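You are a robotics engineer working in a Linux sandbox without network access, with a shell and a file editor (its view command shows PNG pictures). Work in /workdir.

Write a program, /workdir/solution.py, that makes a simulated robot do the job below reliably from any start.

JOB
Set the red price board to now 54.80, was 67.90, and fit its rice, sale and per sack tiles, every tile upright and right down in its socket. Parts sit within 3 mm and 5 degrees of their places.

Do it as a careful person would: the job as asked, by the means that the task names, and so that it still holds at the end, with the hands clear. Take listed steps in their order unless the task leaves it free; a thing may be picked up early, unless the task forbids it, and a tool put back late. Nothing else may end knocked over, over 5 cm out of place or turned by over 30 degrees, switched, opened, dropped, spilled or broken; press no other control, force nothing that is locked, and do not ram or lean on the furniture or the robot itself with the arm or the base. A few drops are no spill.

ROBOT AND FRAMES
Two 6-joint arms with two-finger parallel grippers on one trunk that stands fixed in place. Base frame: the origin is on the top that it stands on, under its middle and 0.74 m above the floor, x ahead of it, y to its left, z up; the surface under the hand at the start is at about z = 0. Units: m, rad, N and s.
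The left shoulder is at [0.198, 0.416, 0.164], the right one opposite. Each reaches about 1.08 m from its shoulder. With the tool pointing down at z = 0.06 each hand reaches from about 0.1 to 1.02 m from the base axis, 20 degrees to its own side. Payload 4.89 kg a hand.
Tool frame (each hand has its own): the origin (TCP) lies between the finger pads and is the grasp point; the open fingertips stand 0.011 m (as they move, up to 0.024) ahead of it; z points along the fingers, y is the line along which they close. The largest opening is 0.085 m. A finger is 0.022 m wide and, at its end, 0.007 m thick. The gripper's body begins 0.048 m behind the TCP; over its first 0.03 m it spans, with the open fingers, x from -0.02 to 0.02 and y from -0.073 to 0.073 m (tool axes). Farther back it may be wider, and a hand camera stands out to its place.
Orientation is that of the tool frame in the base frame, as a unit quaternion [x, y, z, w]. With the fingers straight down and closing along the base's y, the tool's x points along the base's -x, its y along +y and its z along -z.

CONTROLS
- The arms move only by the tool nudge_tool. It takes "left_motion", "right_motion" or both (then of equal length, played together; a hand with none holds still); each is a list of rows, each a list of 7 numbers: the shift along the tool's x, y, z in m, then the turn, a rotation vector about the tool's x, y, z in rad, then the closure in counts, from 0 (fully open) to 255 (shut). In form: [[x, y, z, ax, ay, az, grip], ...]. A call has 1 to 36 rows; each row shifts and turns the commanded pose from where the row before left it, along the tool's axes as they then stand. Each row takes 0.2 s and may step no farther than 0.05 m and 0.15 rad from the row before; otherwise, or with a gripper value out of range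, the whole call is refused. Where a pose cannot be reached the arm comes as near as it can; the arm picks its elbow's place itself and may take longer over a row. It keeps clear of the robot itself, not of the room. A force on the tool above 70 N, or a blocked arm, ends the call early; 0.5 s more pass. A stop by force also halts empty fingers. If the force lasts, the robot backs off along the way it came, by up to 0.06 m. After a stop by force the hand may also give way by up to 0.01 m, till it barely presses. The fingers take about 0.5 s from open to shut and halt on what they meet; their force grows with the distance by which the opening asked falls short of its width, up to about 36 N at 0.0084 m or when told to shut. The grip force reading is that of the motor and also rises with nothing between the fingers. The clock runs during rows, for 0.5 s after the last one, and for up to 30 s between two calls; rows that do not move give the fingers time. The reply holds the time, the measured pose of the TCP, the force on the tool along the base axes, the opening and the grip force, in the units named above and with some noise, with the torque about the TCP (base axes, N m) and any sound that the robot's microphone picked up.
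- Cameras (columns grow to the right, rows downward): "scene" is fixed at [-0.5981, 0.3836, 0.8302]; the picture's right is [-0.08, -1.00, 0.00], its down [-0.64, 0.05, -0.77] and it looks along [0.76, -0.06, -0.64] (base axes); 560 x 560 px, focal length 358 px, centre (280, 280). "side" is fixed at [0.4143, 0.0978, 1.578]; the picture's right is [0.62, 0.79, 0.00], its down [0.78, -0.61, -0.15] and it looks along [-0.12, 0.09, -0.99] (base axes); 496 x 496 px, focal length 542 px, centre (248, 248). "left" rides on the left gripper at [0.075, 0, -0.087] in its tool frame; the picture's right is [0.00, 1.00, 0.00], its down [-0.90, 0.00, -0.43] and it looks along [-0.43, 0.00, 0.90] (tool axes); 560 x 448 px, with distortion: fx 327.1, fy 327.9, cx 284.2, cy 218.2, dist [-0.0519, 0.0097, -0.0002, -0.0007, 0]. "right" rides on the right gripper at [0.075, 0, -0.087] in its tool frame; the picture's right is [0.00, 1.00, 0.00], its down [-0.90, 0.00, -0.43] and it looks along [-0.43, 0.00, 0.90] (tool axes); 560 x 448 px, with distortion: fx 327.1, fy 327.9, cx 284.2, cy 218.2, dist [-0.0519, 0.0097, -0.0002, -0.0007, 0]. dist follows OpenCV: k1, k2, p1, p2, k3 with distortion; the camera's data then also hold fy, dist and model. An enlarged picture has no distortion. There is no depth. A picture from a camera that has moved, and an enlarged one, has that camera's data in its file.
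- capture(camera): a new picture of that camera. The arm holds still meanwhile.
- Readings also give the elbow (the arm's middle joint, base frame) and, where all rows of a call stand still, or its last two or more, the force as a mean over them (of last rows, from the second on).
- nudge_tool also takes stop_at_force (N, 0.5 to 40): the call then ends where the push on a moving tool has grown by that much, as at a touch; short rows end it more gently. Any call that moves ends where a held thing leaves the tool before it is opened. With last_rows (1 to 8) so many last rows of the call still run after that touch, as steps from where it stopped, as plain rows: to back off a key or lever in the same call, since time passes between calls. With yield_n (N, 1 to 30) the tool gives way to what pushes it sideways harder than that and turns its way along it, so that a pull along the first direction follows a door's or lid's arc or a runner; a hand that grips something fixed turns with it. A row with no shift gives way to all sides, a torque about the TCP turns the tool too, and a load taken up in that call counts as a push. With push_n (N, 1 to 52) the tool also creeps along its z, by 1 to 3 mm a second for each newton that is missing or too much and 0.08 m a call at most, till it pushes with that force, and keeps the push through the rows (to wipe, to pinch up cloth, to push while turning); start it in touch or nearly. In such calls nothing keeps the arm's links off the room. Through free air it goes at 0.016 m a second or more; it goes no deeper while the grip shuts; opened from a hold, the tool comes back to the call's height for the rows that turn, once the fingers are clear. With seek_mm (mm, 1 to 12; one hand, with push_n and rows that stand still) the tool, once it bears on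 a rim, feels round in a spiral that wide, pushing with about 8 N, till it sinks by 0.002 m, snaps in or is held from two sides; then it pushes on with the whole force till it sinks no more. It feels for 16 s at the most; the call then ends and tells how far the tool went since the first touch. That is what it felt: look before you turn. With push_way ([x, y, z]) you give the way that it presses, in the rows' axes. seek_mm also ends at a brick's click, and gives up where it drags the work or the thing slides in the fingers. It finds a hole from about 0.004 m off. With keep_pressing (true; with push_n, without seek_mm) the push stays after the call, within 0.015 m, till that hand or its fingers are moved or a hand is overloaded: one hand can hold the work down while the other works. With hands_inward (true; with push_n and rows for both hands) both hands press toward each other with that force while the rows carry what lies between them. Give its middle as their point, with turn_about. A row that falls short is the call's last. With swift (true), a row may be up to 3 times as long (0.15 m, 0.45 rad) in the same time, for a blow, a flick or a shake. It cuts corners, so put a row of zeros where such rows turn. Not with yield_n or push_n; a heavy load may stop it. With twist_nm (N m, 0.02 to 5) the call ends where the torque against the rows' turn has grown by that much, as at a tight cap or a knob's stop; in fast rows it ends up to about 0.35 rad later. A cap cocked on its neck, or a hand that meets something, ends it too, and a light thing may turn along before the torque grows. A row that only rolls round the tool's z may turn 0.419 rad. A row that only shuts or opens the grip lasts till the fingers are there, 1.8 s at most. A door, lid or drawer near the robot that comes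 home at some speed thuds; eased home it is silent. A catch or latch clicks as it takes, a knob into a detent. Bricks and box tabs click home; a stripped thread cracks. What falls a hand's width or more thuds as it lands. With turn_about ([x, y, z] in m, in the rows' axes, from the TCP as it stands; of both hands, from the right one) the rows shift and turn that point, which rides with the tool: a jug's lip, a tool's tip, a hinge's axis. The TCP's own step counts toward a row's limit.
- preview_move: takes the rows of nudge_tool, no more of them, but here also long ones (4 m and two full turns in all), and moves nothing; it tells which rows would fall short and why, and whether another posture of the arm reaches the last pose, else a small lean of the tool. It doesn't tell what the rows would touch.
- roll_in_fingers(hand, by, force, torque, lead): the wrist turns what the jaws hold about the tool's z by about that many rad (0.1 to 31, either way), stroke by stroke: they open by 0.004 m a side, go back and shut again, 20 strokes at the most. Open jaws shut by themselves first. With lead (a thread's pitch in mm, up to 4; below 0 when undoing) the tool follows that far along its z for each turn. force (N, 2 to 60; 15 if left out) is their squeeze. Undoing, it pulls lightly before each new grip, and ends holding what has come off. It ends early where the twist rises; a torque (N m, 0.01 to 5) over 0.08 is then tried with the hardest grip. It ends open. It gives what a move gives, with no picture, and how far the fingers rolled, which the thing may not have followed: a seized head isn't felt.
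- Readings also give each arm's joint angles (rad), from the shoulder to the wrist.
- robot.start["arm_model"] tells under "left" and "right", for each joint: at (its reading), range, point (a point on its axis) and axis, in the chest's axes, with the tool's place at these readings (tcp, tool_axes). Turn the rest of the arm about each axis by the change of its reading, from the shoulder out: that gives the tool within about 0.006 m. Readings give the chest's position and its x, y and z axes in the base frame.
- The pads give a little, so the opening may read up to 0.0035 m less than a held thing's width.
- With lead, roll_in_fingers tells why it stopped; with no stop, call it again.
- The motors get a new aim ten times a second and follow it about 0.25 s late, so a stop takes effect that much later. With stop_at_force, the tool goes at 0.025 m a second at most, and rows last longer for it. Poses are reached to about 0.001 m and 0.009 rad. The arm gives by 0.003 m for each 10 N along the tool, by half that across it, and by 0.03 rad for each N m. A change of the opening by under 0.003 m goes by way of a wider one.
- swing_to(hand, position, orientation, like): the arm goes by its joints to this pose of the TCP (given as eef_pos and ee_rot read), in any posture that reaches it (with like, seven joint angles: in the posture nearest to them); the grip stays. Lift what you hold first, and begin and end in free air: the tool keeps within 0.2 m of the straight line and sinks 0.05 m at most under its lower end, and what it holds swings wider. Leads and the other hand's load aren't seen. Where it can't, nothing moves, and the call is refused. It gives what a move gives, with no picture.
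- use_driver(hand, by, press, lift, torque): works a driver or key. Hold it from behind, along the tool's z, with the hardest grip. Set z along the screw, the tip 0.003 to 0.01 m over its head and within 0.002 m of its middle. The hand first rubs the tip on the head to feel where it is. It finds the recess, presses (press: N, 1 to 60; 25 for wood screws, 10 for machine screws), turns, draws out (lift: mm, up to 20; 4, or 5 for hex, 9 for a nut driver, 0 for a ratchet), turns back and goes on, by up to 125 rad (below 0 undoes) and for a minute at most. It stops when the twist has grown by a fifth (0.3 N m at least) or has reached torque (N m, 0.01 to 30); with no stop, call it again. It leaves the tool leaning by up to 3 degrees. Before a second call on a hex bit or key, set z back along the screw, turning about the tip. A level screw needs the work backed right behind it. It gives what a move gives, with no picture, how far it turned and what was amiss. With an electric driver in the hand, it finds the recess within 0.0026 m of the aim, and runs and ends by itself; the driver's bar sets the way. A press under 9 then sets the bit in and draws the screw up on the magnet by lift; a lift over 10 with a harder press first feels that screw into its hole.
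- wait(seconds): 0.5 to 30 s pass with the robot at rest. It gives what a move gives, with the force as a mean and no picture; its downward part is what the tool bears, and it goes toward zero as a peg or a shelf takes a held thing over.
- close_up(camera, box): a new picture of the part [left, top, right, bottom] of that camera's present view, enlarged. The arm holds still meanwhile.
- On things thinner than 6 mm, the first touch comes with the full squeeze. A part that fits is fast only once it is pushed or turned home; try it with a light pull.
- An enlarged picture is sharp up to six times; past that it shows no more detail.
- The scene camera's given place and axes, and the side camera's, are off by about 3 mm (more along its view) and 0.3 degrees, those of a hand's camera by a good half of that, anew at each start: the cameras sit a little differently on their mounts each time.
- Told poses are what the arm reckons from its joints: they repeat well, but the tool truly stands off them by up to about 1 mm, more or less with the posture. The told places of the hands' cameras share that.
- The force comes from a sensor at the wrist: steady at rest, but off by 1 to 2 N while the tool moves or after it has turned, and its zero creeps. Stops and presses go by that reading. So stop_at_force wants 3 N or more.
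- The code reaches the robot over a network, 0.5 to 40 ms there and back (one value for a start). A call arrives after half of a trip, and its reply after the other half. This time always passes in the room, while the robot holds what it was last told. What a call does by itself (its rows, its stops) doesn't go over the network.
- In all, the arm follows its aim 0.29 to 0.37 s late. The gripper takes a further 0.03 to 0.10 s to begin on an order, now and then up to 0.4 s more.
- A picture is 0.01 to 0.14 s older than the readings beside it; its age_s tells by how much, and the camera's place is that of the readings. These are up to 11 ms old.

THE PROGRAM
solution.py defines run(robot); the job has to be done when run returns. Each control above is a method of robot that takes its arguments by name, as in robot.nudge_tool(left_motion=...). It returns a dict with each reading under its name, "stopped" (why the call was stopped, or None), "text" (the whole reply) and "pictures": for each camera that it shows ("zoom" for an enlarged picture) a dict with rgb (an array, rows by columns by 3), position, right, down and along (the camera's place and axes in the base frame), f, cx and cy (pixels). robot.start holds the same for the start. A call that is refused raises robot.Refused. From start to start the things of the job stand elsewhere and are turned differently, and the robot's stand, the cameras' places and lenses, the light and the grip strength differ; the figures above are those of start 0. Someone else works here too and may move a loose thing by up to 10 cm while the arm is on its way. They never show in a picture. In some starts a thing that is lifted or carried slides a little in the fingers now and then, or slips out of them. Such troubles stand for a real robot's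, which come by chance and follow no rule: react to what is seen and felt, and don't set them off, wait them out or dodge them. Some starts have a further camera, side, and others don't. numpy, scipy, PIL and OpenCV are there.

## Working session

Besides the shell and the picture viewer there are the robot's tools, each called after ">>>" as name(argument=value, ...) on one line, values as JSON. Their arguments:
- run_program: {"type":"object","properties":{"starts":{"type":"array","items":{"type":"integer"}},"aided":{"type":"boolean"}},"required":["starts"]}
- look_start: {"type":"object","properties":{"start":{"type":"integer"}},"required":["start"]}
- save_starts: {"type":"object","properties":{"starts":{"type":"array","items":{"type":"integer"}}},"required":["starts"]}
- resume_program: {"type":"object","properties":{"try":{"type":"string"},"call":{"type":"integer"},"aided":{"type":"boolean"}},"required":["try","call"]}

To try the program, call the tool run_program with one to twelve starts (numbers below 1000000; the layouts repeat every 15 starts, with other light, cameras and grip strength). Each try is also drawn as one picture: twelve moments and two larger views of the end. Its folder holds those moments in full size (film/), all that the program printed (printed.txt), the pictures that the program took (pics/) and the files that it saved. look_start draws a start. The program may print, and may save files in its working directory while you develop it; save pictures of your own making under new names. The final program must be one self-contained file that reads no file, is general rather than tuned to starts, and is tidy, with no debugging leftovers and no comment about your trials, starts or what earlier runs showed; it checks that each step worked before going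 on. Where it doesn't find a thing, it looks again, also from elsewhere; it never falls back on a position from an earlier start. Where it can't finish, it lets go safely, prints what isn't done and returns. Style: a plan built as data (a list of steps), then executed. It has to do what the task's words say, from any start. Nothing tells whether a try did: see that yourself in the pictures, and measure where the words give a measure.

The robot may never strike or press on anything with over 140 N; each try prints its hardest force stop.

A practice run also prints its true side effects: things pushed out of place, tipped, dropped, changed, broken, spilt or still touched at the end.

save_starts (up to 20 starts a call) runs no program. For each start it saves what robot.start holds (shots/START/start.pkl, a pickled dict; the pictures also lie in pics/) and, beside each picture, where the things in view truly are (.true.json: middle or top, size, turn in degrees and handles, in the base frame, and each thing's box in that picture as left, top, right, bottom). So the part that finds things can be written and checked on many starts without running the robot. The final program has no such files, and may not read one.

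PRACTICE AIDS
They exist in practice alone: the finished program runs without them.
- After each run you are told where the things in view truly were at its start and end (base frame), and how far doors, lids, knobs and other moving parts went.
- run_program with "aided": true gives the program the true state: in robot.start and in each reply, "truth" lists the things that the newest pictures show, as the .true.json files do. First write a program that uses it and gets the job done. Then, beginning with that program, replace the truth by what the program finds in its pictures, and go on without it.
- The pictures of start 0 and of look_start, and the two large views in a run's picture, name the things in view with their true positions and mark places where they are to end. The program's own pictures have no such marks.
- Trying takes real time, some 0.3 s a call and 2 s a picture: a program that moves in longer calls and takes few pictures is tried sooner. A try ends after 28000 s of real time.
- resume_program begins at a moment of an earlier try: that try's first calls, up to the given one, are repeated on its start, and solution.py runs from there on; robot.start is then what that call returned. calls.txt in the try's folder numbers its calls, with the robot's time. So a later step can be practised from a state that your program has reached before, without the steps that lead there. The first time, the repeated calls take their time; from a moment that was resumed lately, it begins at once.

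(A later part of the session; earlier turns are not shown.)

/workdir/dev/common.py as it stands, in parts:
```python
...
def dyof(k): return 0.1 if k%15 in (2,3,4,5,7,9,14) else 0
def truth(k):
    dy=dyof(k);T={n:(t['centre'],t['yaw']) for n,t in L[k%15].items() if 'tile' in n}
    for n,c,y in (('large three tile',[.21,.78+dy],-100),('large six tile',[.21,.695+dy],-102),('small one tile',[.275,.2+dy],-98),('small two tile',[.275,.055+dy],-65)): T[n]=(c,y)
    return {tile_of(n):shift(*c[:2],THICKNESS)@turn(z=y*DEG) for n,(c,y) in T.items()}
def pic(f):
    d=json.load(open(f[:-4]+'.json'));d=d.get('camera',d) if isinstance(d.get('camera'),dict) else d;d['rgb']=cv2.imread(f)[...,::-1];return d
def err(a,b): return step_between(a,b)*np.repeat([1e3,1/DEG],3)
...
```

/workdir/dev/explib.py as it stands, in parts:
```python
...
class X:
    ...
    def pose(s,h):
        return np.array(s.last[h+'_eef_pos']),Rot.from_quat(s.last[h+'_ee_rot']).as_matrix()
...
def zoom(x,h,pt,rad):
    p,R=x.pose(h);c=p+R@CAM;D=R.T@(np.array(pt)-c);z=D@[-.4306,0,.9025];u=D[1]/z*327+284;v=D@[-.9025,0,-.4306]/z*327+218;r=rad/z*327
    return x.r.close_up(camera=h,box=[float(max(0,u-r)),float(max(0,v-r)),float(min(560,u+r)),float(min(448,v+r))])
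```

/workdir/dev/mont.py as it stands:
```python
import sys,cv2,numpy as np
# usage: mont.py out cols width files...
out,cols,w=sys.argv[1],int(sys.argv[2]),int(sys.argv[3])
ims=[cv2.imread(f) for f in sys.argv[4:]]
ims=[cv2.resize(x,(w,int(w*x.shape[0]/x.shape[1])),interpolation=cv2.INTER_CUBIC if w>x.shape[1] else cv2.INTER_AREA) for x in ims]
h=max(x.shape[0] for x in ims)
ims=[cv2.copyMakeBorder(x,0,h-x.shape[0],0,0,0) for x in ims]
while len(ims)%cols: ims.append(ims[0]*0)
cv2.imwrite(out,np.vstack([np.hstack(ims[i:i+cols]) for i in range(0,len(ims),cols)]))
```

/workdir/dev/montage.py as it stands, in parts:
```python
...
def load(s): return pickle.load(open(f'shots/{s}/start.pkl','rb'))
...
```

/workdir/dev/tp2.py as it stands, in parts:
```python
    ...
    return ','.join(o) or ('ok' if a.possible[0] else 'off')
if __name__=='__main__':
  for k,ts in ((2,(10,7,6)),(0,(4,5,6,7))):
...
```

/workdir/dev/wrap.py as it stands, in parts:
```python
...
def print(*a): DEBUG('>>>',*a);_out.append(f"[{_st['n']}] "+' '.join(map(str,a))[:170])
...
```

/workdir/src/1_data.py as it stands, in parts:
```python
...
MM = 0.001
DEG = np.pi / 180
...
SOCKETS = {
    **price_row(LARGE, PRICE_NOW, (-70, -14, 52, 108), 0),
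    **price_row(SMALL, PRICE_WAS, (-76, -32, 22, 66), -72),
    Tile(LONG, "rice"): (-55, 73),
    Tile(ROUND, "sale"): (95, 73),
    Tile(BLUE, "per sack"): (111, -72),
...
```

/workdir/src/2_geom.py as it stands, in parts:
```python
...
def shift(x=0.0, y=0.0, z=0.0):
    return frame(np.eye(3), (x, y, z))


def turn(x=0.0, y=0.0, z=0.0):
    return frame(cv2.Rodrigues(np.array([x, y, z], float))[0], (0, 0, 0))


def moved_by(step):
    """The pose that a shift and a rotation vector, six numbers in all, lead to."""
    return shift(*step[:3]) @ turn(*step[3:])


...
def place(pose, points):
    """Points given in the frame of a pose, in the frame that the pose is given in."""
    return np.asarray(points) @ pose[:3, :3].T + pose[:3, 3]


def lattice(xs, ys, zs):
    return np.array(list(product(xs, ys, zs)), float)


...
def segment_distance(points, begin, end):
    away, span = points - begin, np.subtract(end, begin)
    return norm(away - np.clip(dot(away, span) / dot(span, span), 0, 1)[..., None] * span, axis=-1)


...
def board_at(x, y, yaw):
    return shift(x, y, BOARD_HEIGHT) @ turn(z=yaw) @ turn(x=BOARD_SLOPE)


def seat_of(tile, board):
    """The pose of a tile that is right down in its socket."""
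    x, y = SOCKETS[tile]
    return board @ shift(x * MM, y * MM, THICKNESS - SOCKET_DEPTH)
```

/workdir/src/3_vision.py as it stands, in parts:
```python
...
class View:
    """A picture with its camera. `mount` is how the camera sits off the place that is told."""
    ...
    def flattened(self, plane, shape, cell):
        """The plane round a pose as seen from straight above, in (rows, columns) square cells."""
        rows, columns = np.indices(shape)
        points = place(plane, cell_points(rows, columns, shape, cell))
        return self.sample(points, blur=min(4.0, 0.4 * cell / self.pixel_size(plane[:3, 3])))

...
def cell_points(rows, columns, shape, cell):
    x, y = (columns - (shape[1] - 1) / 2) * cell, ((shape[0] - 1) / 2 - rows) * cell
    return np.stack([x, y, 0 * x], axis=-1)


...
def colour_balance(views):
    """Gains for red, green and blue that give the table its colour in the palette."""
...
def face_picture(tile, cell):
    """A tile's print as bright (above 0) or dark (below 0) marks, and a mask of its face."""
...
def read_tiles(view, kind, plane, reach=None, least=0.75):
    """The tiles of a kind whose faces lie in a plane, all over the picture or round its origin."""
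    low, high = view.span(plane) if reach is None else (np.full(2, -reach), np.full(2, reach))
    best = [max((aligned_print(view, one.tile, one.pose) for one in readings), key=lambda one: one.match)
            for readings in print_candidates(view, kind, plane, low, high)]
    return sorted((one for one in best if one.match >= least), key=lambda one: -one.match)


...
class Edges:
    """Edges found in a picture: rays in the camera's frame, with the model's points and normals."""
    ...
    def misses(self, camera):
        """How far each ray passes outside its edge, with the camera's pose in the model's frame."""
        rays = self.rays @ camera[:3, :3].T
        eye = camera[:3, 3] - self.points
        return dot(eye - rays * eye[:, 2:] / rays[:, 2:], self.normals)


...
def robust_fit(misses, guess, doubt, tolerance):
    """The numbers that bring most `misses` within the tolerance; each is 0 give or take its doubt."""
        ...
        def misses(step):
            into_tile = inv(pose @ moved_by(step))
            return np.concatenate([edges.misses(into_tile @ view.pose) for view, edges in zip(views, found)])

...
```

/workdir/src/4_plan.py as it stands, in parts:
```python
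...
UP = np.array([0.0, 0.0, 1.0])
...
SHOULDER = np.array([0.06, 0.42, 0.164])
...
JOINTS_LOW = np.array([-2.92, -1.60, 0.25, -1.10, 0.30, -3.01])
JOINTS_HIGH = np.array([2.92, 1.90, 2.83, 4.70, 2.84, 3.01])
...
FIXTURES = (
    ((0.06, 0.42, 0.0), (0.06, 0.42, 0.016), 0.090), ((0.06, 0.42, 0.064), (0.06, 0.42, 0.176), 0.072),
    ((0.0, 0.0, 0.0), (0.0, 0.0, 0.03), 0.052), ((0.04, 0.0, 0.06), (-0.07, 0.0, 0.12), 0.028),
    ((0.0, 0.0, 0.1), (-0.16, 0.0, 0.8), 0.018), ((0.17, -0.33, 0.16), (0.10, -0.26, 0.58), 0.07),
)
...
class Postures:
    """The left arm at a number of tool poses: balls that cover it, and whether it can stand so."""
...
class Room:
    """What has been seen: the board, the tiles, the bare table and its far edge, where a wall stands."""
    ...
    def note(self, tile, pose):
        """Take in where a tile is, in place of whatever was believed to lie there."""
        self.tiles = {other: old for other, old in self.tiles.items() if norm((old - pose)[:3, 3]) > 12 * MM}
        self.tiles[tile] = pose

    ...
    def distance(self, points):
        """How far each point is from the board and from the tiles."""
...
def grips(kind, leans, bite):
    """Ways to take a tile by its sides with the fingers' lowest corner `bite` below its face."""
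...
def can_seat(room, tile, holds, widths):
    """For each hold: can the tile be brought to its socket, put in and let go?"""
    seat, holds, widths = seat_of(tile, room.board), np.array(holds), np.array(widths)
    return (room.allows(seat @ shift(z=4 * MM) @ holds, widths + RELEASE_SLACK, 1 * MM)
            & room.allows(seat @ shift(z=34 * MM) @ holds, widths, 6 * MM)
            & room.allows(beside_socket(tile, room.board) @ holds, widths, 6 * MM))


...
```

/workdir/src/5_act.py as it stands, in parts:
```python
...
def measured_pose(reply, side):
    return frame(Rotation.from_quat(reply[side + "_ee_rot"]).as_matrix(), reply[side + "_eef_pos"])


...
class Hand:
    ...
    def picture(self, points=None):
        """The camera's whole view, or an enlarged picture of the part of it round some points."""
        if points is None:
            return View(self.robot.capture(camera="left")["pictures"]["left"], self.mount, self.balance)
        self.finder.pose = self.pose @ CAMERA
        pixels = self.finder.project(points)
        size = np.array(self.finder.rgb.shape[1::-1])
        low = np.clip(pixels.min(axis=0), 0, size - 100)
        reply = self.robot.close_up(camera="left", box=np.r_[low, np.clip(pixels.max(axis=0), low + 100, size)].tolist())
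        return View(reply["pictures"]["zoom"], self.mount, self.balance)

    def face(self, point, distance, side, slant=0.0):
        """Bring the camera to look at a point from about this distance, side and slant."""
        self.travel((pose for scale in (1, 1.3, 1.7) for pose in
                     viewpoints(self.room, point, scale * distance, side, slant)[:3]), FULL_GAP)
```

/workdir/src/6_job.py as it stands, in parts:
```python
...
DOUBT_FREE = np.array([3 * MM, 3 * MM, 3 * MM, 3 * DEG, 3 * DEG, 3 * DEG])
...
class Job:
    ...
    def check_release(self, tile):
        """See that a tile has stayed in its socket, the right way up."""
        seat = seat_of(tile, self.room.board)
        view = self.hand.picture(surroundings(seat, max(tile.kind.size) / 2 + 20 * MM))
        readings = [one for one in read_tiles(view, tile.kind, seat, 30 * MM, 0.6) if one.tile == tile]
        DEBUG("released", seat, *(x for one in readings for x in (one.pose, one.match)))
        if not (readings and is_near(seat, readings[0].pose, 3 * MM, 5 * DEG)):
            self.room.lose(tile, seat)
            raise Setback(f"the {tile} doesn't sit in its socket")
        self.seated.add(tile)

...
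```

```bash
cd /workdir && cat > dev/why.py <<'E'
names=sum([[n]*c for n,c in (('w1',6),('w2',5),('w3',4),('gb',4),('kn',5),('f1',4),('f2',4),('box',1),('cam',1),('fo',12))],[])
def why(pose,gap,lim=.04):
    a=Postures(pose[None],np.array([gap]));q=a.angles[0];h=-q[0];side=np.array([np.sin(h),-np.cos(h),0]);elbow=a.balls[0,-12]
    caps=dict(zip('foot base mf mb mast right'.split(),FIXTURES));caps.update(sh=(SHOULDER+.038*side,SHOULDER+.156*side,.067),up=(SHOULDER+.138*side,elbow+.138*side,.056),el=(elbow+.027*side,elbow+.157*side,.065))
    o=[]
    for n,(b,e,r) in caps.items():
        d=segment_distance(a.balls[0],b,e)-r-a.radii
        if n in('sh','up','el'): d=d[:-12]
        if d.min()<lim:o.append(f'{n}-{names[d.argmin()]}:{d.min()*1e3:.0f}')
    o+=[f'q{i+1}={q[i]:.2f}' for i in range(6) if not JOINTS_LOW[i]<q[i]<JOINTS_HIGH[i]]
    return ','.join(o) or ('ok' if a.possible[0] else 'off'),q.round(2)
def desc(g):
    R=g.hold[:3,:3];return round(np.degrees(np.arctan2(R[0,1],-R[1,1]))%360),round(np.degrees(np.arctan2(R[2,0],-R[2,2])))
E
cat > dev/t3.py <<'E'
exec(open('/workdir/dev/common.py').read());exec(open('/workdir/dev/why.py').read())
import re
for run in sys.argv[1:]:
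  c=pickle.load(open(f'runs/{run}/calls.pkl','rb'))
  for i,(n,k,r) in enumerate(c):
    if 'left_eef_pos' in r: pose=measured_pose(r,'left');gap=r['left_finger_gap']
    if n=='preview_move' and 'fall short' in r['text']:
        p=pose;row=int(re.search(r'\(row (\d+)',r['text'])[1])
        for x in k['left_motion'][:row]: p=p@moved_by(x[:6])
        print(run,i+1,row,len(k['left_motion']),p[:3,3].round(3),p[:3,2],p[:3,0],why(p,gap),re.search(r': ([^:;]*; short by .*? rad)',r['text'])[1])
E
python3 dev/t3.py 012_start8; python3 - <<'E'
import pickle,glob,numpy as np
for k in range(20):
    s=pickle.load(open(f'/workdir/shots/{k}/start.pkl','rb'))
    m=s['arm_model']['left']
    print(k,[np.round(j['point'],3).tolist() for j in m['joints']][:2] if 'joints' in m else m, s['left_eef_pos'], s['right_eef_pos'],list(s['pictures']))
E
```

```text
012_start8 55 3 3 [0.28 0.41 0.08] [ 0.22  0.75 -0.63] [-0.27  0.67  0.7 ] ('base-fo:6,sh-w1:29,up-w1:29', array([ 0.31, -0.14,  2.81,  2.65,  2.46, -1.08])) the arm would meet the robot's body; short by 0.033 m and 0.0 rad
012_start8 276 18 18 [0.13 0.31 0.26] [-0.31  0.   -0.95] [-0.95  0.    0.31] ('ok', array([-0.18, -0.96,  2.25,  0.98,  1.63, -0.18])) the arm would meet the robot's body; short by 0.011 m and 0.0 rad
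012_start8 277 24 24 [0.13 0.31 0.26] [-0.31  0.   -0.95] [-0.95  0.    0.31] ('ok', array([-0.18, -0.96,  2.25,  0.98,  1.63, -0.18])) the arm would meet the robot's body; short by 0.01 m and 0.0 rad
012_start8 278 15 15 [0.13 0.31 0.26] [-0.31  0.   -0.95] [-0.95  0.    0.31] ('ok', array([-0.18, -0.96,  2.25,  0.98,  1.63, -0.18])) the arm would meet the robot's body; short by 0.019 m and 0.035 rad
012_start8 279 30 31 [0.15 0.31 0.25] [-0.29 -0.03 -0.96] [-0.95 -0.12  0.29] ('ok', array([-0.18, -0.92,  2.26,  1.05,  1.59, -0.06])) the arm would meet the robot's body; short by 0.004 m and 0.017 rad
012_start8 280 21 21 [0.13 0.31 0.26] [-0.31  0.   -0.95] [-0.95  0.    0.31] ('ok', array([-0.18, -0.96,  2.25,  0.98,  1.63, -0.18])) the arm would meet the robot's body; short by 0.015 m and 0.052 rad
012_start8 281 16 16 [0.13 0.31 0.26] [-0.31  0.   -0.95] [-0.95  0.    0.31] ('ok', array([-0.18, -0.96,  2.25,  0.98,  1.63, -0.18])) the arm would meet the robot's body; short by 0.016 m and 0.052 rad
012_start8 282 14 14 [0.18 0.37 0.23] [-0.48 -0.27 -0.84] [-0.73 -0.42  0.55] ('sh-f2:35', array([-0.65, -0.72,  2.27,  0.98,  1.64, -0.1 ])) the arm would meet the robot's body; short by 0.02 m and 0.0 rad
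012_start8 283 20 20 [0.18 0.37 0.23] [-0.48 -0.27 -0.84] [-0.73 -0.42  0.55] ('sh-f2:35', array([-0.65, -0.72,  2.27,  0.98,  1.64, -0.1 ])) the arm would meet the robot's body; short by 0.019 m and 0.0 rad
012_start8 284 13 13 [0.18 0.37 0.23] [-0.48 -0.27 -0.84] [-0.73 -0.42  0.55] ('sh-f2:35', array([-0.65, -0.72,  2.27,  0.98,  1.64, -0.1 ])) the arm would meet the robot's body; short by 0.024 m and 0.052 rad
012_start8 285 26 27 [0.2  0.37 0.23] [-0.41 -0.3  -0.86] [-0.69 -0.52  0.5 ] ('ok', array([-0.66, -0.7 ,  2.28,  1.04,  1.59, -0.01])) the arm would meet the robot's body; short by 0.012 m and 0.07 rad
012_start8 286 24 24 [0.18 0.37 0.23] [-0.48 -0.27 -0.84] [-0.73 -0.42  0.55] ('sh-f2:35', array([-0.65, -0.72,  2.27,  0.98,  1.64, -0.1 ])) the arm would meet the robot's body; short by 0.018 m and 0.122 rad
012_start8 287 16 16 [0.18 0.37 0.23] [-0.48 -0.27 -0.84] [-0.73 -0.42  0.55] ('sh-f2:35', array([-0.65, -0.72,  2.27,  0.98,  1.64, -0.1 ])) the arm would meet the robot's body; short by 0.022 m and 0.087 rad
012_start8 450 3 3 [0.35 0.31 0.11] [ 0.36 -0.33 -0.87] [ 0.01 -0.93  0.36] ('base-fo:13', array([-0.57, -0.81,  2.78,  2.12,  1.08,  1.12])) the arm would meet the robot's body; short by 0.007 m and 0.0 rad
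0 {'at': [-1.54287, 0.03281, 0.0, 1.73678, 1.77011, 1.57027, -1.5427], 'range': [[-2.96706, 2.96706], [-1.65806, 1.95477], [0.0, 0.0], [0.03491, 2.86234], [-1.15192, 4.76475], [-2.96706, 2.96706], [-3.05433, 3.05433]], 'point': [[0.06, 0.42, 0.0], [0.1979, 0.4161, 0.0], [0.1979, 0.4161, 0.0], [0.0674, 0.4337, 0.4248], [0.0781, 0.8179, 0.3474], [0.2051, 0.8143, 0.3474], [0.2079, 0.9143, 0.2475]], 'axis': [[0.0, 0.0, -1.0], [-0.9996, 0.0279, 0.0], [0.0, 0.0, 0.0], [-0.9996, 0.0279, 0.0], [0.9996, -0.0279, 0.0], [0.0279, 0.9996, 0.0005], [-0.0005, -0.0005, 1.0]], 'slides': [False, False, False, False, False, False, False], 'tcp': [0.208, 0.9144, 0.1054], 'tool_axes': [[-1.0, -0.0001, -0.0005], [-0.0001, 1.0, 0.0005], [0.0005, 0.0005, -1.0]]} [0.2079, 0.9142, 0.2695] [0.4743, 0.0158, 0.325] ['scene', 'right', 'left', 'side']
1 {'at': [-1.26083, 0.10612, 0.0, 1.52943, 1.63398, 1.57202, -1.2617], 'range': [[-2.96706, 2.96706], [-1.65806, 1.95477], [0.0, 0.0], [0.03491, 2.86234], [-1.15192, 4.76475], [-2.96706, 2.96706], [-3.05433, 3.05433]], 'point': [[0.06, 0.42, 0.0], [0.1914, 0.3779, 0.0], [0.1914, 0.3779, 0.0], [0.0804, 0.4607, 0.4226], [0.1997, 0.8333, 0.3973], [0.3207, 0.7945, 0.3973], [0.351, 0.8897, 0.2972]], 'axis': [[0.0, 0.0, -1.0], [-0.9523, 0.305, 0.0], [0.0, 0.0, 0.0], [-0.9523, 0.305, 0.0], [0.9523, -0.305, 0.0], [0.305, 0.9523, -0.0015], [0.0016, 0.0011, 1.0]], 'slides': [False, False, False, False, False, False, False], 'tcp': [0.3508, 0.8895, 0.1551], 'tool_axes': [[-1.0, 0.0008, 0.0016], [0.0008, 1.0, -0.0011], [-0.0016, -0.0011, -1.0]]} [0.3508, 0.8894, 0.3191] [0.386, 0.0444, 0.2998] ['scene', 'right', 'left', 'side']
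2 {'at': [-1.26624, 0.13509, 0.0, 1.63974, 1.77483, 1.57062, -1.26571], 'range': [[-2.96706, 2.96706], [-1.65806, 1.95477], [0.0, 0.0], [0.03491, 2.86234], [-1.15192, 4.76475], [-2.96706, 2.96706], [-3.05433, 3.05433]], 'point': [[0.06, 0.42, 0.0], [0.1916, 0.3786, 0.0], [0.1916, 0.3786, 0.0], [0.0838, 0.4725, 0.4212], [0.199, 0.8387, 0.3417], [0.3201, 0.8006, 0.3417], [0.3501, 0.896, 0.2417]], 'axis': [[0.0, 0.0, -1.0], [-0.954, 0.2999, 0.0], [0.0, 0.0, 0.0], [-0.954, 0.2999, 0.0], [0.954, -0.2999, 0.0], [0.2999, 0.954, -0.0001], [-0.0001, 0.0001, 1.0]], 'slides': [False, False, False, False, False, False, False], 'tcp': [0.3501, 0.896, 0.0997], 'tool_axes': [[-1.0, -0.0004, -0.0001], [-0.0004, 1.0, -0.0001], [0.0001, -0.0001, -1.0]]} [0.3501, 0.8959, 0.2638] [0.4674, 0.0833, 0.3193] ['scene', 'right', 'left', 'side']
3 {'at': [-1.261, 0.11222, 0.0, 1.59488, 1.70571, 1.5701, -1.26205], 'range': [[-2.96706, 2.96706], [-1.65806, 1.95477], [0.0, 0.0], [0.03491, 2.86234], [-1.15192, 4.76475], [-2.96706, 2.96706], [-3.05433, 3.05433]], 'point': [[0.06, 0.42, 0.0], [0.1914, 0.3779, 0.0], [0.1914, 0.3779, 0.0], [0.0812, 0.4632, 0.4224], [0.1996, 0.8331, 0.369], [0.3205, 0.7944, 0.369], [0.351, 0.8895, 0.2689]], 'axis': [[0.0, 0.0, -1.0], [-0.9524, 0.3048, 0.0], [0.0, 0.0, 0.0], [-0.9524, 0.3048, 0.0], [0.9524, -0.3048, 0.0], [0.3048, 0.9524, -0.0015], [-0.0002, 0.0016, 1.0]], 'slides': [False, False, False, False, False, False, False], 'tcp': [0.351, 0.8892, 0.1268], 'tool_axes': [[-1.0, 0.0011, -0.0002], [0.0011, 1.0, -0.0016], [0.0002, -0.0016, -1.0]]} [0.3512, 0.8894, 0.2907] [0.4693, 0.0697, 0.2735] ['scene', 'right', 'left', 'side']
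4 {'at': [-1.26135, 0.1035, 0.0, 1.47114, 1.57446, 1.57045, -1.26152], 'range': [[-2.96706, 2.96706], [-1.65806, 1.95477], [0.0, 0.0], [0.03491, 2.86234], [-1.15192, 4.76475], [-2.96706, 2.96706], [-3.05433, 3.05433]], 'point': [[0.06, 0.42, 0.0], [0.1914, 0.378, 0.0], [0.1914, 0.378, 0.0], [0.08, 0.4597, 0.4228], [0.1994, 0.8331, 0.4212], [0.3204, 0.7944, 0.4212], [0.3508, 0.8896, 0.3212]], 'axis': [[0.0, 0.0, -1.0], [-0.9525, 0.3045, 0.0], [0.0, 0.0, 0.0], [-0.9525, 0.3045, 0.0], [0.9525, -0.3045, 0.0], [0.3045, 0.9525, -0.0001], [-0.0003, 0.0002, 1.0]], 'slides': [False, False, False, False, False, False, False], 'tcp': [0.3509, 0.8896, 0.1792], 'tool_axes': [[-1.0, 0.0002, -0.0003], [0.0002, 1.0, -0.0002], [0.0003, -0.0002, -1.0]]} [0.351, 0.8895, 0.3432] [0.4732, 0.0291, 0.3074] ['scene', 'right', 'left', 'side']
5 {'at': [-1.26083, 0.09983, 0.0, 1.43431, 1.53414, 1.56975, -1.26083], 'range': [[-2.96706, 2.96706], [-1.65806, 1.95477], [0.0, 0.0], [0.03491, 2.86234], [-1.15192, 4.76475], [-2.96706, 2.96706], [-3.05433, 3.05433]], 'point': [[0.06, 0.42, 0.0], [0.1914, 0.3779, 0.0], [0.1914, 0.3779, 0.0], [0.0796, 0.4582, 0.4229], [0.1991, 0.8313, 0.4372], [0.32, 0.7926, 0.4372], [0.3506, 0.8877, 0.3372]], 'axis': [[0.0, 0.0, -1.0], [-0.9523, 0.305, 0.0], [0.0, 0.0, 0.0], [-0.9523, 0.305, 0.0], [0.9523, -0.305, 0.0], [0.305, 0.9523, -0.0001], [-0.0009, 0.0004, 1.0]], 'slides': [False, False, False, False, False, False, False], 'tcp': [0.3508, 0.8877, 0.1952], 'tool_axes': [[-1.0, 0.0, -0.0009], [0.0, 1.0, -0.0004], [0.0009, -0.0004, -1.0]]} [0.3507, 0.8877, 0.3592] [0.3859, 0.0465, 0.3087] ['scene', 'right', 'left', 'side']
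6 {'at': [-1.2692, 0.13142, 0.0, 1.57603, 1.70728, 1.5708, -1.26903], 'range': [[-2.96706, 2.96706], [-1.65806, 1.95477], [0.0, 0.0], [0.03491, 2.86234], [-1.15192, 4.76475], [-2.96706, 2.96706], [-3.05433, 3.05433]], 'point': [[0.06, 0.42, 0.0], [0.1918, 0.379, 0.0], [0.1918, 0.379, 0.0], [0.0832, 0.4711, 0.4214], [0.1986, 0.8419, 0.368], [0.3199, 0.8042, 0.368], [0.3496, 0.8996, 0.2679]], 'axis': [[0.0, 0.0, -1.0], [-0.9549, 0.2971, 0.0], [0.0, 0.0, 0.0], [-0.9549, 0.2971, 0.0], [0.9549, -0.2971, 0.0], [0.2971, 0.9549, -0.0003], [0.0001, 0.0002, 1.0]], 'slides': [False, False, False, False, False, False, False], 'tcp': [0.3495, 0.8996, 0.1259], 'tool_axes': [[-1.0, -0.0002, 0.0001], [-0.0002, 1.0, -0.0002], [-0.0001, -0.0002, -1.0]]} [0.3495, 0.8996, 0.2899] [0.4716, 0.053, 0.2666] ['scene', 'right', 'left', 'side']
7 {'at': [-1.54305, 0.03299, 0.0, 1.71025, 1.74411, 1.57062, -1.54374], 'range': [[-2.96706, 2.96706], [-1.65806, 1.95477], [0.0, 0.0], [0.03491, 2.86234], [-1.15192, 4.76475], [-2.96706, 2.96706], [-3.05433, 3.05433]], 'point': [[0.06, 0.42, 0.0], [0.1979, 0.4162, 0.0], [0.1979, 0.4162, 0.0], [0.0674, 0.4338, 0.4248], [0.0781, 0.8199, 0.3575], [0.2051, 0.8163, 0.3575], [0.2078, 0.9164, 0.2576]], 'axis': [[0.0, 0.0, -1.0], [-0.9996, 0.0277, 0.0], [0.0, 0.0, 0.0], [-0.9996, 0.0277, 0.0], [0.9996, -0.0277, 0.0], [0.0277, 0.9996, 0.0008], [-0.0002, -0.0008, 1.0]], 'slides': [False, False, False, False, False, False, False], 'tcp': [0.2079, 0.9165, 0.1155], 'tool_axes': [[-1.0, 0.0008, -0.0002], [0.0008, 1.0, 0.0008], [0.0002, 0.0008, -1.0]]} [0.208, 0.9166, 0.2796] [0.4654, 0.093, 0.3426] ['scene', 'right', 'left', 'side']
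8 {'at': [-1.54427, 0.03526, 0.0, 1.64672, 1.68197, 1.57062, -1.54444], 'range': [[-2.96706, 2.96706], [-1.65806, 1.95477], [0.0, 0.0], [0.03491, 2.86234], [-1.15192, 4.76475], [-2.96706, 2.96706], [-3.05433, 3.05433]], 'point': [[0.06, 0.42, 0.0], [0.198, 0.4163, 0.0], [0.198, 0.4163, 0.0], [0.0674, 0.4348, 0.4248], [0.0777, 0.8242, 0.3813], [0.2047, 0.8209, 0.3813], [0.2073, 0.9209, 0.2813]], 'axis': [[0.0, 0.0, -1.0], [-0.9996, 0.0265, 0.0], [0.0, 0.0, 0.0], [-0.9996, 0.0265, 0.0], [0.9996, -0.0265, 0.0], [0.0265, 0.9997, 0.0], [-0.0001, 0.0, 1.0]], 'slides': [False, False, False, False, False, False, False], 'tcp': [0.2073, 0.9209, 0.1393], 'tool_axes': [[-1.0, 0.0001, -0.0001], [0.0001, 1.0, 0.0], [0.0001, 0.0, -1.0]]} [0.2074, 0.9208, 0.3032] [0.3846, 0.0539, 0.3629] ['scene', 'right', 'left', 'side']
9 {'at': [-1.26449, 0.1124, 0.0, 1.43309, 1.54497, 1.57045, -1.26501], 'range': [[-2.96706, 2.96706], [-1.65806, 1.95477], [0.0, 0.0], [0.03491, 2.86234], [-1.15192, 4.76475], [-2.96706, 2.96706], [-3.05433, 3.05433]], 'point': [[0.06, 0.42, 0.0], [0.1916, 0.3784, 0.0], [0.1916, 0.3784, 0.0], [0.081, 0.4633, 0.4224], [0.1992, 0.837, 0.4323], [0.3203, 0.7987, 0.4323], [0.3504, 0.894, 0.3323]], 'axis': [[0.0, 0.0, -1.0], [-0.9535, 0.3015, 0.0], [0.0, 0.0, 0.0], [-0.9535, 0.3015, 0.0], [0.9535, -0.3015, 0.0], [0.3015, 0.9535, -0.0004], [-0.0002, 0.0005, 1.0]], 'slides': [False, False, False, False, False, False, False], 'tcp': [0.3505, 0.8939, 0.1903], 'tool_axes': [[-1.0, 0.0004, -0.0002], [0.0004, 1.0, -0.0005], [0.0002, -0.0005, -1.0]]} [0.3505, 0.8939, 0.3542] [0.473, 0.0388, 0.2917] ['scene', 'right', 'left', 'side']
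10 {'at': [-0.70337, -0.56112, 0.0, 1.99317, 1.43518, 1.57115, -0.70372], 'range': [[-2.96706, 2.96706], [-1.65806, 1.95477], [0.0, 0.0], [0.03491, 2.86234], [-1.15192, 4.76475], [-2.96706, 2.96706], [-3.05433, 3.05433]], 'point': [[0.06, 0.42, 0.0], [0.1492, 0.3147, 0.0], [0.1492, 0.3147, 0.0], [-0.108, 0.2684, 0.3599], [0.1881, 0.5195, 0.4141], [0.2703, 0.4226, 0.4141], [0.3468, 0.4875, 0.3144]], 'axis': [[0.0, 0.0, -1.0], [-0.6467, 0.7627, 0.0], [0.0, 0.0, 0.0], [-0.6467, 0.7627, 0.0], [0.6467, -0.7627, 0.0], [0.7627, 0.6467, 0.0032], [-0.0022, -0.0024, 1.0]], 'slides': [False, False, False, False, False, False, False], 'tcp': [0.3471, 0.4879, 0.1724], 'tool_axes': [[-1.0, 0.0004, -0.0022], [0.0004, 1.0, 0.0024], [0.0022, 0.0024, -1.0]]} [0.3472, 0.4879, 0.3362] [0.3847, 0.0536, 0.3496] ['scene', 'right', 'left', 'side']
11 {'at': [-0.57404, -0.43738, 0.0, 2.04762, 1.60989, 1.57115, -0.57352], 'range': [[-2.96706, 2.96706], [-1.65806, 1.95477], [0.0, 0.0], [0.03491, 2.86234], [-1.15192, 4.76475], [-2.96706, 2.96706], [-3.05433, 3.05433]], 'point': [[0.06, 0.42, 0.0], [0.1349, 0.3041, 0.0], [0.1349, 0.3041, 0.0], [-0.0874, 0.3164, 0.385], [0.2415, 0.529, 0.3696], [0.3105, 0.4224, 0.3696], [0.3944, 0.4767, 0.2696]], 'axis': [[0.0, 0.0, -1.0], [-0.543, 0.8397, 0.0], [0.0, 0.0, 0.0], [-0.543, 0.8397, 0.0], [0.543, -0.8397, 0.0], [0.8397, 0.543, -0.0002], [0.0003, -0.0001, 1.0]], 'slides': [False, False, False, False, False, False, False], 'tcp': [0.3944, 0.4767, 0.1275], 'tool_axes': [[-1.0, -0.0005, 0.0003], [-0.0005, 1.0, 0.0001], [-0.0003, 0.0001, -1.0]]} [0.3944, 0.4766, 0.2915] [0.4745, 0.0053, 0.2842] ['scene', 'right', 'left', 'side']
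12 {'at': [-1.54689, 0.04468, 0.0, 1.49662, 1.5406, 1.5708, -1.54689], 'range': [[-2.96706, 2.96706], [-1.65806, 1.95477], [0.0, 0.0], [0.03491, 2.86234], [-1.15192, 4.76475], [-2.96706, 2.96706], [-3.05433, 3.05433]], 'point': [[0.06, 0.42, 0.0], [0.198, 0.4167, 0.0], [0.198, 0.4167, 0.0], [0.0675, 0.4388, 0.4246], [0.0768, 0.8305, 0.4361], [0.2038, 0.8275, 0.4361], [0.2062, 0.9274, 0.3361]], 'axis': [[0.0, 0.0, -1.0], [-0.9997, 0.0239, 0.0], [0.0, 0.0, 0.0], [-0.9997, 0.0239, 0.0], [0.9997, -0.0239, 0.0], [0.0239, 0.9997, -0.0007], [0.0, 0.0007, 1.0]], 'slides': [False, False, False, False, False, False, False], 'tcp': [0.2062, 0.9273, 0.194], 'tool_axes': [[-1.0, 0.0001, 0.0], [0.0001, 1.0, -0.0007], [0.0, -0.0007, -1.0]]} [0.2063, 0.9272, 0.3579] [0.3867, 0.0356, 0.3362] ['scene', 'right', 'left', 'side']
13 {'at': [-1.54479, 0.04084, 0.0, 1.59034, 1.62996, 1.57045, -1.54636], 'range': [[-2.96706, 2.96706], [-1.65806, 1.95477], [0.0, 0.0], [0.03491, 2.86234], [-1.15192, 4.76475], [-2.96706, 2.96706], [-3.05433, 3.05433]], 'point': [[0.06, 0.42, 0.0], [0.198, 0.4164, 0.0], [0.198, 0.4164, 0.0], [0.0674, 0.4372, 0.4247], [0.0776, 0.8284, 0.401], [0.2046, 0.8251, 0.401], [0.2072, 0.9249, 0.3008]], 'axis': [[0.0, 0.0, -1.0], [-0.9997, 0.026, 0.0], [0.0, 0.0, 0.0], [-0.9997, 0.026, 0.0], [0.9997, -0.026, 0.0], [0.026, 0.9997, -0.0013], [-0.0003, 0.0013, 1.0]], 'slides': [False, False, False, False, False, False, False], 'tcp': [0.2072, 0.9247, 0.1588], 'tool_axes': [[-1.0, 0.0015, -0.0003], [0.0015, 1.0, -0.0013], [0.0003, -0.0013, -1.0]]} [0.2071, 0.9247, 0.3228] [0.3887, 0.0006, 0.3459] ['scene', 'right', 'left', 'side']
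14 {'at': [-1.54671, 0.04398, 0.0, 1.52699, 1.57115, 1.5708, -1.54689], 'range': [[-2.96706, 2.96706], [-1.65806, 1.95477], [0.0, 0.0], [0.03491, 2.86234], [-1.15192, 4.76475], [-2.96706, 2.96706], [-3.05433, 3.05433]], 'point': [[0.06, 0.42, 0.0], [0.198, 0.4167, 0.0], [0.198, 0.4167, 0.0], [0.0674, 0.4385, 0.4246], [0.0769, 0.8304, 0.4246], [0.2039, 0.8273, 0.4246], [0.2063, 0.9273, 0.3246]], 'axis': [[0.0, 0.0, -1.0], [-0.9997, 0.0241, 0.0], [0.0, 0.0, 0.0], [-0.9997, 0.0241, 0.0], [0.9997, -0.0241, 0.0], [0.0241, 0.9997, 0.0003], [0.0001, -0.0003, 1.0]], 'slides': [False, False, False, False, False, False, False], 'tcp': [0.2063, 0.9274, 0.1825], 'tool_axes': [[-1.0, 0.0002, 0.0001], [0.0002, 1.0, 0.0003], [-0.0001, 0.0003, -1.0]]} [0.2062, 0.9275, 0.3466] [0.3861, 0.0424, 0.3711] ['scene', 'right', 'left', 'side']
15 {'at': [-1.54584, 0.03351, 0.0, 1.58197, 1.6153, 1.5708, -1.54287], 'range': [[-2.96706, 2.96706], [-1.65806, 1.95477], [0.0, 0.0], [0.03491, 2.86234], [-1.15192, 4.76475], [-2.96706, 2.96706], [-3.05433, 3.05433]], 'point': [[0.06, 0.42, 0.0], [0.198, 0.4166, 0.0], [0.198, 0.4166, 0.0], [0.0674, 0.4341, 0.4248], [0.0771, 0.8256, 0.4073], [0.2041, 0.8224, 0.4073], [0.2066, 0.9224, 0.3072]], 'axis': [[0.0, 0.0, -1.0], [-0.9997, 0.0249, 0.0], [0.0, 0.0, 0.0], [-0.9997, 0.0249, 0.0], [0.9997, -0.0249, 0.0], [0.0249, 0.9997, -0.0003], [-0.0001, 0.0003, 1.0]], 'slides': [False, False, False, False, False, False, False], 'tcp': [0.2066, 0.9223, 0.1652], 'tool_axes': [[-1.0, -0.0031, 0.0], [-0.0031, 1.0, -0.0003], [0.0001, -0.0003, -1.0]]} [0.2066, 0.9225, 0.3292] [0.4745, 0.0078, 0.2981] ['scene', 'right', 'left', 'side']
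16 {'at': [-1.26309, 0.11467, 0.0, 1.5865, 1.70117, 1.5701, -1.26309], 'range': [[-2.96706, 2.96706], [-1.65806, 1.95477], [0.0, 0.0], [0.03491, 2.86234], [-1.15192, 4.76475], [-2.96706, 2.96706], [-3.05433, 3.05433]], 'point': [[0.06, 0.42, 0.0], [0.1915, 0.3782, 0.0], [0.1915, 0.3782, 0.0], [0.0814, 0.4642, 0.4222], [0.1991, 0.8346, 0.3713], [0.3201, 0.7961, 0.3713], [0.3505, 0.8914, 0.2713]], 'axis': [[0.0, 0.0, -1.0], [-0.953, 0.3029, 0.0], [0.0, 0.0, 0.0], [-0.953, 0.3029, 0.0], [0.953, -0.3029, 0.0], [0.3029, 0.953, -0.0001], [-0.0006, 0.0003, 1.0]], 'slides': [False, False, False, False, False, False, False], 'tcp': [0.3506, 0.8914, 0.1292], 'tool_axes': [[-1.0, -0.0001, -0.0006], [-0.0001, 1.0, -0.0003], [0.0006, -0.0003, -1.0]]} [0.3506, 0.8915, 0.2932] [0.4744, 0.0212, 0.2947] ['scene', 'right', 'left', 'side']
17 {'at': [-1.26048, 0.09809, 0.0, 1.51599, 1.61495, 1.57045, -1.25978], 'range': [[-2.96706, 2.96706], [-1.65806, 1.95477], [0.0, 0.0], [0.03491, 2.86234], [-1.15192, 4.76475], [-2.96706, 2.96706], [-3.05433, 3.05433]], 'point': [[0.06, 0.42, 0.0], [0.1914, 0.3779, 0.0], [0.1914, 0.3779, 0.0], [0.0794, 0.4575, 0.423], [0.199, 0.8304, 0.406], [0.3199, 0.7916, 0.406], [0.3505, 0.8869, 0.3061]], 'axis': [[0.0, 0.0, -1.0], [-0.9522, 0.3054, 0.0], [0.0, 0.0, 0.0], [-0.9522, 0.3054, 0.0], [0.9522, -0.3054, 0.0], [0.3054, 0.9522, 0.0009], [-0.0005, -0.0008, 1.0]], 'slides': [False, False, False, False, False, False, False], 'tcp': [0.3506, 0.887, 0.1641], 'tool_axes': [[-1.0, -0.0007, -0.0005], [-0.0007, 1.0, 0.0008], [0.0005, 0.0008, -1.0]]} [0.3507, 0.887, 0.3281] [0.3854, 0.0516, 0.3712] ['scene', 'right', 'left', 'side']
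18 {'at': [-1.26711, 0.12025, 0.0, 1.4022, 1.52245, 1.57027, -1.26711], 'range': [[-2.96706, 2.96706], [-1.65806, 1.95477], [0.0, 0.0], [0.03491, 2.86234], [-1.15192, 4.76475], [-2.96706, 2.96706], [-3.05433, 3.05433]], 'point': [[0.06, 0.42, 0.0], [0.1917, 0.3787, 0.0], [0.1917, 0.3787, 0.0], [0.0819, 0.4666, 0.422], [0.199, 0.8402, 0.4409], [0.3202, 0.8022, 0.4409], [0.3502, 0.8976, 0.3409]], 'axis': [[0.0, 0.0, -1.0], [-0.9542, 0.2991, 0.0], [0.0, 0.0, 0.0], [-0.9542, 0.2991, 0.0], [0.9542, -0.2991, 0.0], [0.2991, 0.9542, 0.0], [-0.0005, 0.0002, 1.0]], 'slides': [False, False, False, False, False, False, False], 'tcp': [0.3502, 0.8976, 0.1988], 'tool_axes': [[-1.0, 0.0001, -0.0005], [0.0001, 1.0, -0.0002], [0.0005, -0.0002, -1.0]]} [0.3501, 0.8976, 0.3629] [0.4667, 0.0867, 0.2656] ['scene', 'right', 'left', 'side']
19 {'at': [-1.2699, 0.12671, 0.0, 1.47149, 1.5961, 1.57272, -1.26501], 'range': [[-2.96706, 2.96706], [-1.65806, 1.95477], [0.0, 0.0], [0.03491, 2.86234], [-1.15192, 4.76475], [-2.96706, 2.96706], [-3.05433, 3.05433]], 'point': [[0.06, 0.42, 0.0], [0.1918, 0.3791, 0.0], [0.1918, 0.3791, 0.0], [0.0826, 0.4693, 0.4216], [0.1988, 0.8435, 0.4108], [0.3201, 0.8058, 0.4108], [0.3495, 0.9012, 0.3106]], 'axis': [[0.0, 0.0, -1.0], [-0.9551, 0.2964, 0.0], [0.0, 0.0, 0.0], [-0.9551, 0.2964, 0.0], [0.9551, -0.2964, 0.0], [0.2964, 0.9551, -0.0021], [0.0025, 0.0015, 1.0]], 'slides': [False, False, False, False, False, False, False], 'tcp': [0.3491, 0.901, 0.1686], 'tool_axes': [[-1.0, -0.0048, 0.0025], [-0.0048, 1.0, -0.0014], [-0.0025, -0.0015, -1.0]]} [0.3492, 0.9011, 0.3327] [0.4721, 0.0444, 0.2741] ['scene', 'right', 'left', 'side']
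```

```bash
cd /workdir && cat > dev/tp1.py <<'E'
exec(open('/workdir/dev/common.py').read());exec(open('/workdir/dev/why.py').read())
def make(k):
    room=Room();room.board=board_at(0.289,0.4+dyof(k),-90*DEG);room.tiles=dict(truth(k))
    x,y=room.cells[...,0],room.cells[...,1];dy=dyof(k)
    room.bare=(x>-.1)&(x<.68)&(y>-.15)&(y<.88+dy)&(room.distance(room.cells+.008*UP)>.005)&(np.hypot(x-.06,y-.42)>.1)&(np.hypot(x,y)>.08)&~((y<0+dy)&(x>.2)&(x<.5))
    room.far_edge=.69
    return room
E
cat > dev/t4.py <<'E'
exec(open('/workdir/dev/tp1.py').read())
for k in (0,2):
    room=make(k)
    for t in SOCKETS:
        seat=seat_of(t,room.board);out={}
        for g in grips(t.kind,(0,10,20,28,35,42,48,54),8*MM):
            if g.opening-g.width<.009: break
            d=desc(g)
            if d[0]%45: continue
            ok=can_seat(room,t,[g.hold],[g.width])[0]
            hs=[turn(*s*a*DEG*np.eye(3)[i])@g.hold for s in(1,-1) for i,a in enumerate((4,4,4))]
            rob=all(Postures(p@np.array(hs),np.full(6,g.width)).possible.all() for p in (seat,seat@shift(z=.034)))
            out.setdefault(d[0],'');out[d[0]]+='#' if ok and rob else '+' if ok else '.'
        print(k,t,{a:s for a,s in out.items() if s.strip('.')})
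        room.note(t,seat)
E
python3 dev/t4.py
```

```text
0 large '5' tile {0: '.......+', 270: '..######'}
0 large '4' tile {270: '..+#####'}
0 large '8' tile {180: '....+###', 270: '..+#####'}
0 large '0' tile {180: '..+#####', 270: '.+######'}
0 small '6' tile {270: '.....###'}
0 small '7' tile {270: '.....+##'}
0 small '9' tile {180: '.......+', 270: '......+#'}
0 small '0' tile {180: '.....+##', 270: '......##'}
0 long 'rice' tile {0: '+#######', 180: '+.....+#'}
0 round 'sale' tile {0: '++++....', 45: '+.......', 135: '+......+', 180: '+#######', 225: '+#######', 270: '+#######', 315: '+#######'}
0 blue 'per sack' tile {180: '...+####', 270: '.....###'}
2 large '5' tile {0: '..######', 270: '.#######'}
2 large '4' tile {0: '....+###', 270: '..######'}
2 large '8' tile {270: '..######'}
2 large '0' tile {180: '......+#', 270: '..+#####'}
2 small '6' tile {0: '...+####', 270: '..+#####'}
2 small '7' tile {0: '.....+##', 270: '....####'}
2 small '9' tile {270: '.....###'}
2 small '0' tile {270: '.....+##'}
2 long 'rice' tile {0: '########', 180: '#+......'}
2 round 'sale' tile {0: '.+++####', 180: '...+####', 225: '.#######', 270: '.#######', 315: '.#######'}
2 blue 'per sack' tile {270: '......+#'}
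```

```bash
cd /workdir && cat > dev/t5.py <<'E'
exec(open('/workdir/dev/common.py').read())
import re
def face6(view, face, cell, pose, doubt, blur=5):
    border=14
    for it in range(2):
        shape=tuple(np.array(face.shape)+2*border)
        grey=np.nan_to_num(view.flattened(pose,shape,cell)[...,1])
        match,warp=cv2.findTransformECC(face,grey,np.float32([[1,0,border],[0,1,border],[0,0,1]]),cv2.MOTION_HOMOGRAPHY,(3,60,1e-6),None,blur)
        px=lattice(np.linspace(.15,.85,3)*face.shape[1],np.linspace(.15,.85,3)*face.shape[0],(1,))
        hit=px@warp.T;hit=hit/hit[:,2:]
        pts=cell_points(px[:,1],px[:,0],face.shape,cell);hits=cell_points(hit[:,1],hit[:,0],shape,cell)
        e=Edges(np.tile(place(inv(view.pose)@pose,hits),(2,1)),np.tile(pts,(2,1)),np.repeat(np.eye(3)[:2],9,axis=0))
        pose=pose@moved_by(robust_fit(lambda s:e.misses(inv(pose@moved_by(s))@view.pose),np.zeros(6),doubt,0.02*MM))
    return pose,match
def inner(tile,cell):
    ink=face_picture(tile,cell)[0]
    rim=np.int32(np.array(ink.shape)*(0.27,0.13)) if tile.kind.is_round else (int(2*MM/cell),)*2
    return ink[rim[0]:-rim[0],rim[1]:-rim[1]].copy()
def items(run):
    calls=pickle.load(open(f'runs/{run}/calls.pkl','rb'))
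    idx=[i+1 for i,c in enumerate(calls) if c[0]=='close_up'];fs=sorted(glob.glob(f'runs/{run}/pics/*zoom.png'))
    fs0=sorted(glob.glob(f'runs/{run}/pics/*left.png'))[1:6];g=colour_balance([View(pic(f),I,one) for f in fs0])
    mount=I
    for l in open(f'runs/{run}/log.txt'):
        n=int(l[1:].split()[0]);w=l.split()[2]
        if w=='board': mount=moved_by(np.array(l.split('[')[3].split(']')[0].split(),float)*MM)
        if w in('examine','inhand','released'):
            if w!='released': tile=[t for t in SOCKETS if str(t) in l][0]
            m=re.search(r'@\[(.*?)\]/(.*?)/(\d+)',l);p=shift(*np.array(m[1].split(),float)*MM)@turn(z=float(m[2])*DEG)@turn(x=float(m[3])*DEG)
            yield w,tile,View(pic(fs[idx.index(n)]),mount,g),p,fs[idx.index(n)]
if __name__=='__main__':
  for run in sys.argv[1:]:
    own={}
    for w,tile,v,p,f in items(run):
        cell=tile.kind.grain/4
        r=[o for o in read_tiles(v,tile.kind,p,.02,.5) if o.tile==tile]
        if not r: print(w,tile,'none');continue
        a=r[0].pose;ink=inner(tile,cell)
        m6,s=face6(v,ink,cell,a,DOUBT_FREE*3,9)
        if w=='examine':
            own[tile]=np.nan_to_num(v.flattened(a,ink.shape,cell)[...,1]);print(w,tile,'model',err(a,m6).round(1),round(s,2))
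        else:
            o6,s2=face6(v,own[tile],cell,a,DOUBT_FREE*3)
            print('   ',w,'model',err(p,m6).round(1),round(s,2),'own',err(p,o6).round(1),round(s2,2))
E
python3 dev/t5.py 012_start8 011_start1
```

```text
examine large '5' tile model [-0.  -0.1  1.1 -1.6 -0.3 -0.1] 0.99
    inhand model [-0.7 -0.8 -1.   2.3 -1.   0.1] 0.88 own [-0.7 -0.6 -1.3  2.5 -0.4  0.2] 0.91
    released model [-0.4 -0.1 -1.4  1.8  2.6  0.7] 0.95 own [-0.4 -0.4  0.1 -0.4  0.5 -0. ] 0.97
examine large '4' tile model [-0.   0.  -0.2  0.2  0.1 -0.1] 0.99
    inhand model [-1.  -0.7 -1.3 -2.6 -0.8  1.5] 0.83 own [-0.8 -0.8 -0.3 -1.6 -2.2  1.1] 0.84
examine large '4' tile model [ 0.   0.  -0.3  4.1  2.   0.1] 0.96
    inhand model [ 0.2 -2.7  0.1  2.   8.1  1.2] 0.88 own [ 0.1 -2.8  0.  -0.   3.   0.2] 0.93
    released model [-0.3 -0.  -1.1  1.  -0.7 -0. ] 0.97 own [-0.3 -0.2 -0.3 -1.6 -1.3 -0.1] 0.97
examine large '0' tile model [ 0.  -0.  -0.3  0.1 -1.3  0.1] 0.99
examine large '0' tile model [-0.  -0.  -0.3  0.5 -1.4  0.2] 0.99
    inhand model [-0.4 -1.1  1.  -1.   1.2  0.1] 0.93 own [-0.4 -1.2  1.1 -1.   1.2 -0. ] 0.93
    released model [-0.8 -0.6 -0.2 -0.6  0.6 -0.2] 0.98 own [-0.7 -0.6  0.   0.4  1.3  0.1] 0.98
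examine small '6' tile model [ 0.1  0.4  2.3  2.5 -5.7  0.2] 0.98
    inhand model [-0.5  0.3  0.1  5.3 -1.9  0.9] 0.86 own [-0.5  0.1 -2.1  3.   0.2  1.7] 0.9
    released model [ 0.1 -0.4  0.   1.  -5.4  0.8] 0.97 own [ 0.1 -0.5 -0.1  2.6 -0.2  1.4] 0.98
examine small '9' tile model [ 0.7 -0.1  1.8  5.4  0.6 -1.8] 0.97
    inhand model [-0.7 -0.9 -1.3  1.   1.7  1.5] 0.85 own [-0.9 -0.9 -1.5 -3.6  0.1  1.8] 0.84
    released model [-0.3 -1.   0.3  0.8  4.3  0.5] 0.95 own [-0.6 -1.  -1.1 -1.5  2.8  0.7] 0.94
examine small '0' tile model [-0.  -0.  -0.5 -0.3 -0.2  0. ] 0.99
    inhand model [-0.5 -2.9 -1.8  0.5 -0.2  0.7] 0.9 own [-0.4 -2.8 -0.3  3.2  0.6  0.6] 0.9
    released model [ 0.1 -0.2 -0.5 -0.8 -0.2  0.3] 0.98 own [ 0.2 -0.2  0.9  1.4  0.7  0.2] 0.98
examine long 'rice' tile model [ 0.   0.  -0.1 -0.2  0.3  0. ] 0.99
    inhand model [ 1.2 -1.3 -3.2 -0.2 -0.1 -0. ] 0.84 own [ 1.1 -1.3 -3.4  0.  -0.1 -0.1] 0.87
    released model [ 0.4 -0.3  0.7  0.1 -0.5 -0. ] 0.93 own [ 0.1 -0.2  0.2  0.2 -0.3  0.1] 0.95
examine round 'sale' tile model [ 0.2  0.   1.4  0.7 -2.8  0.1] 0.99
    inhand model [-0.9 -1.8  0.1  2.  -0.6 -7.3] 0.99 own [-1.1 -1.8 -0.8  2.   1.1 -7.5] 0.99
examine round 'sale' tile model [ 0.1  0.1  0.7 -1.1 -0.1 -0.1] 0.98
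    inhand model [ 0.7 -1.3  0.1  0.8 -0.6  0.1] 0.98 own [ 0.4 -1.4 -0.5  1.9 -0.3  0.1] 0.97
    released model [ 0.6 -0.2  0.8  0.3 -1.6  0.3] 0.99 own [ 0.3 -0.2 -0.5  1.3 -0.5  0.2] 0.98
examine blue 'per sack' tile model [ 0.  -0.   0.9  0.1  4.4 -0.2] 0.98
    inhand model [ 1.4 -1.4 -1.4  3.7 -5.7  0.8] 0.82 own [ 1.3 -1.3 -1.   8.  -7.5  1.4] 0.85
    released model [-0.4 -0.5  0.6  0.5  1.8  0.5] 0.97 own [-0.3 -0.5 -0.3  0.1 -0.3  0.8] 1.0
examine large '5' tile model [-0.  -0.1  0.7 -0.4  0.4  0.1] 0.99
examine large '5' tile model [-0.  -0.   0.9 -0.6  1.6  0. ] 0.99
    inhand model [-0.4 -1.   0.1  1.8 -1.9 -0.8] 0.86 own [-0.4 -0.8 -0.7  2.7 -0.7 -0.6] 0.9
    inhand model [-0.5 -0.5  0.6  2.4 -0.8 -1.3] 0.86 own [-0.5 -0.3  0.2  2.3  0.2 -1. ] 0.9
    inhand model [-0.3 -0.8  1.1  1.3 -2.4 -1.1] 0.86 own [-0.2 -0.7  0.5  2.2 -1.5 -1. ] 0.9
    inhand model [-0.3  0.2  0.9  1.5 -1.4 -0.8] 0.87 own [-0.3  0.2  0.8  0.4 -0.2 -0.6] 0.91
    inhand model [-0.5  0.1  1.3 -3.4 -2.3 -0.2] 0.88 own [-0.5  0.1  0.9 -3.8 -1.1 -0.1] 0.92
examine large '5' tile model [ 0.  -0.1  0.1  2.   0.9  0.2] 0.95
examine large '5' tile model [-0.   0.1  1.9  1.3  3.1 -0.3] 0.99
examine small '6' tile model [ 0.   0.5  2.9  2.7 -5.  -0.1] 0.98
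    inhand model [-0.4  0.2  0.3 -2.7 -0.6  1. ] 0.84 own [-0.4  0.2  0.5  0.5 -1.5  1.3] 0.89
    inhand model [ 0.1 -0.1  1.4  4.8 -6.   0.3] 0.85 own [ 0.1 -0.3 -0.7  2.4 -1.9  1. ] 0.89
    inhand model [-0.2  0.2 -0.1 -0.4 -5.8  0. ] 0.84 own [-0.2  0.2  0.   2.3 -0.8  0.8] 0.88
    inhand model [-0.6  0.   0.4  0.6 -1.5  0.6] 0.84 own [-0.6 -0.   0.2  2.7 -1.6  1. ] 0.89
    inhand model [-0.3 -0.2 -0.2  1.9 -6.2 -0. ] 0.85 own [-0.3 -0.2 -0.2  3.2 -1.7  0.9] 0.89
examine small '6' tile model [ 0.   0.   0.4 -0.4 -1.1 -0.3] 0.95
```

```bash
cd /workdir && cat > dev/t6.py <<'E'
exec(open('/workdir/dev/t5.py').read().split("if __name__")[0])
fs=[f for w,t,v,p,f in items('012_start8') if w=='inhand']
os.system('python3 dev/mont.py view/a.png 6 300 '+' '.join(fs))
E
python3 dev/t6.py
```

```text
(no output)
```

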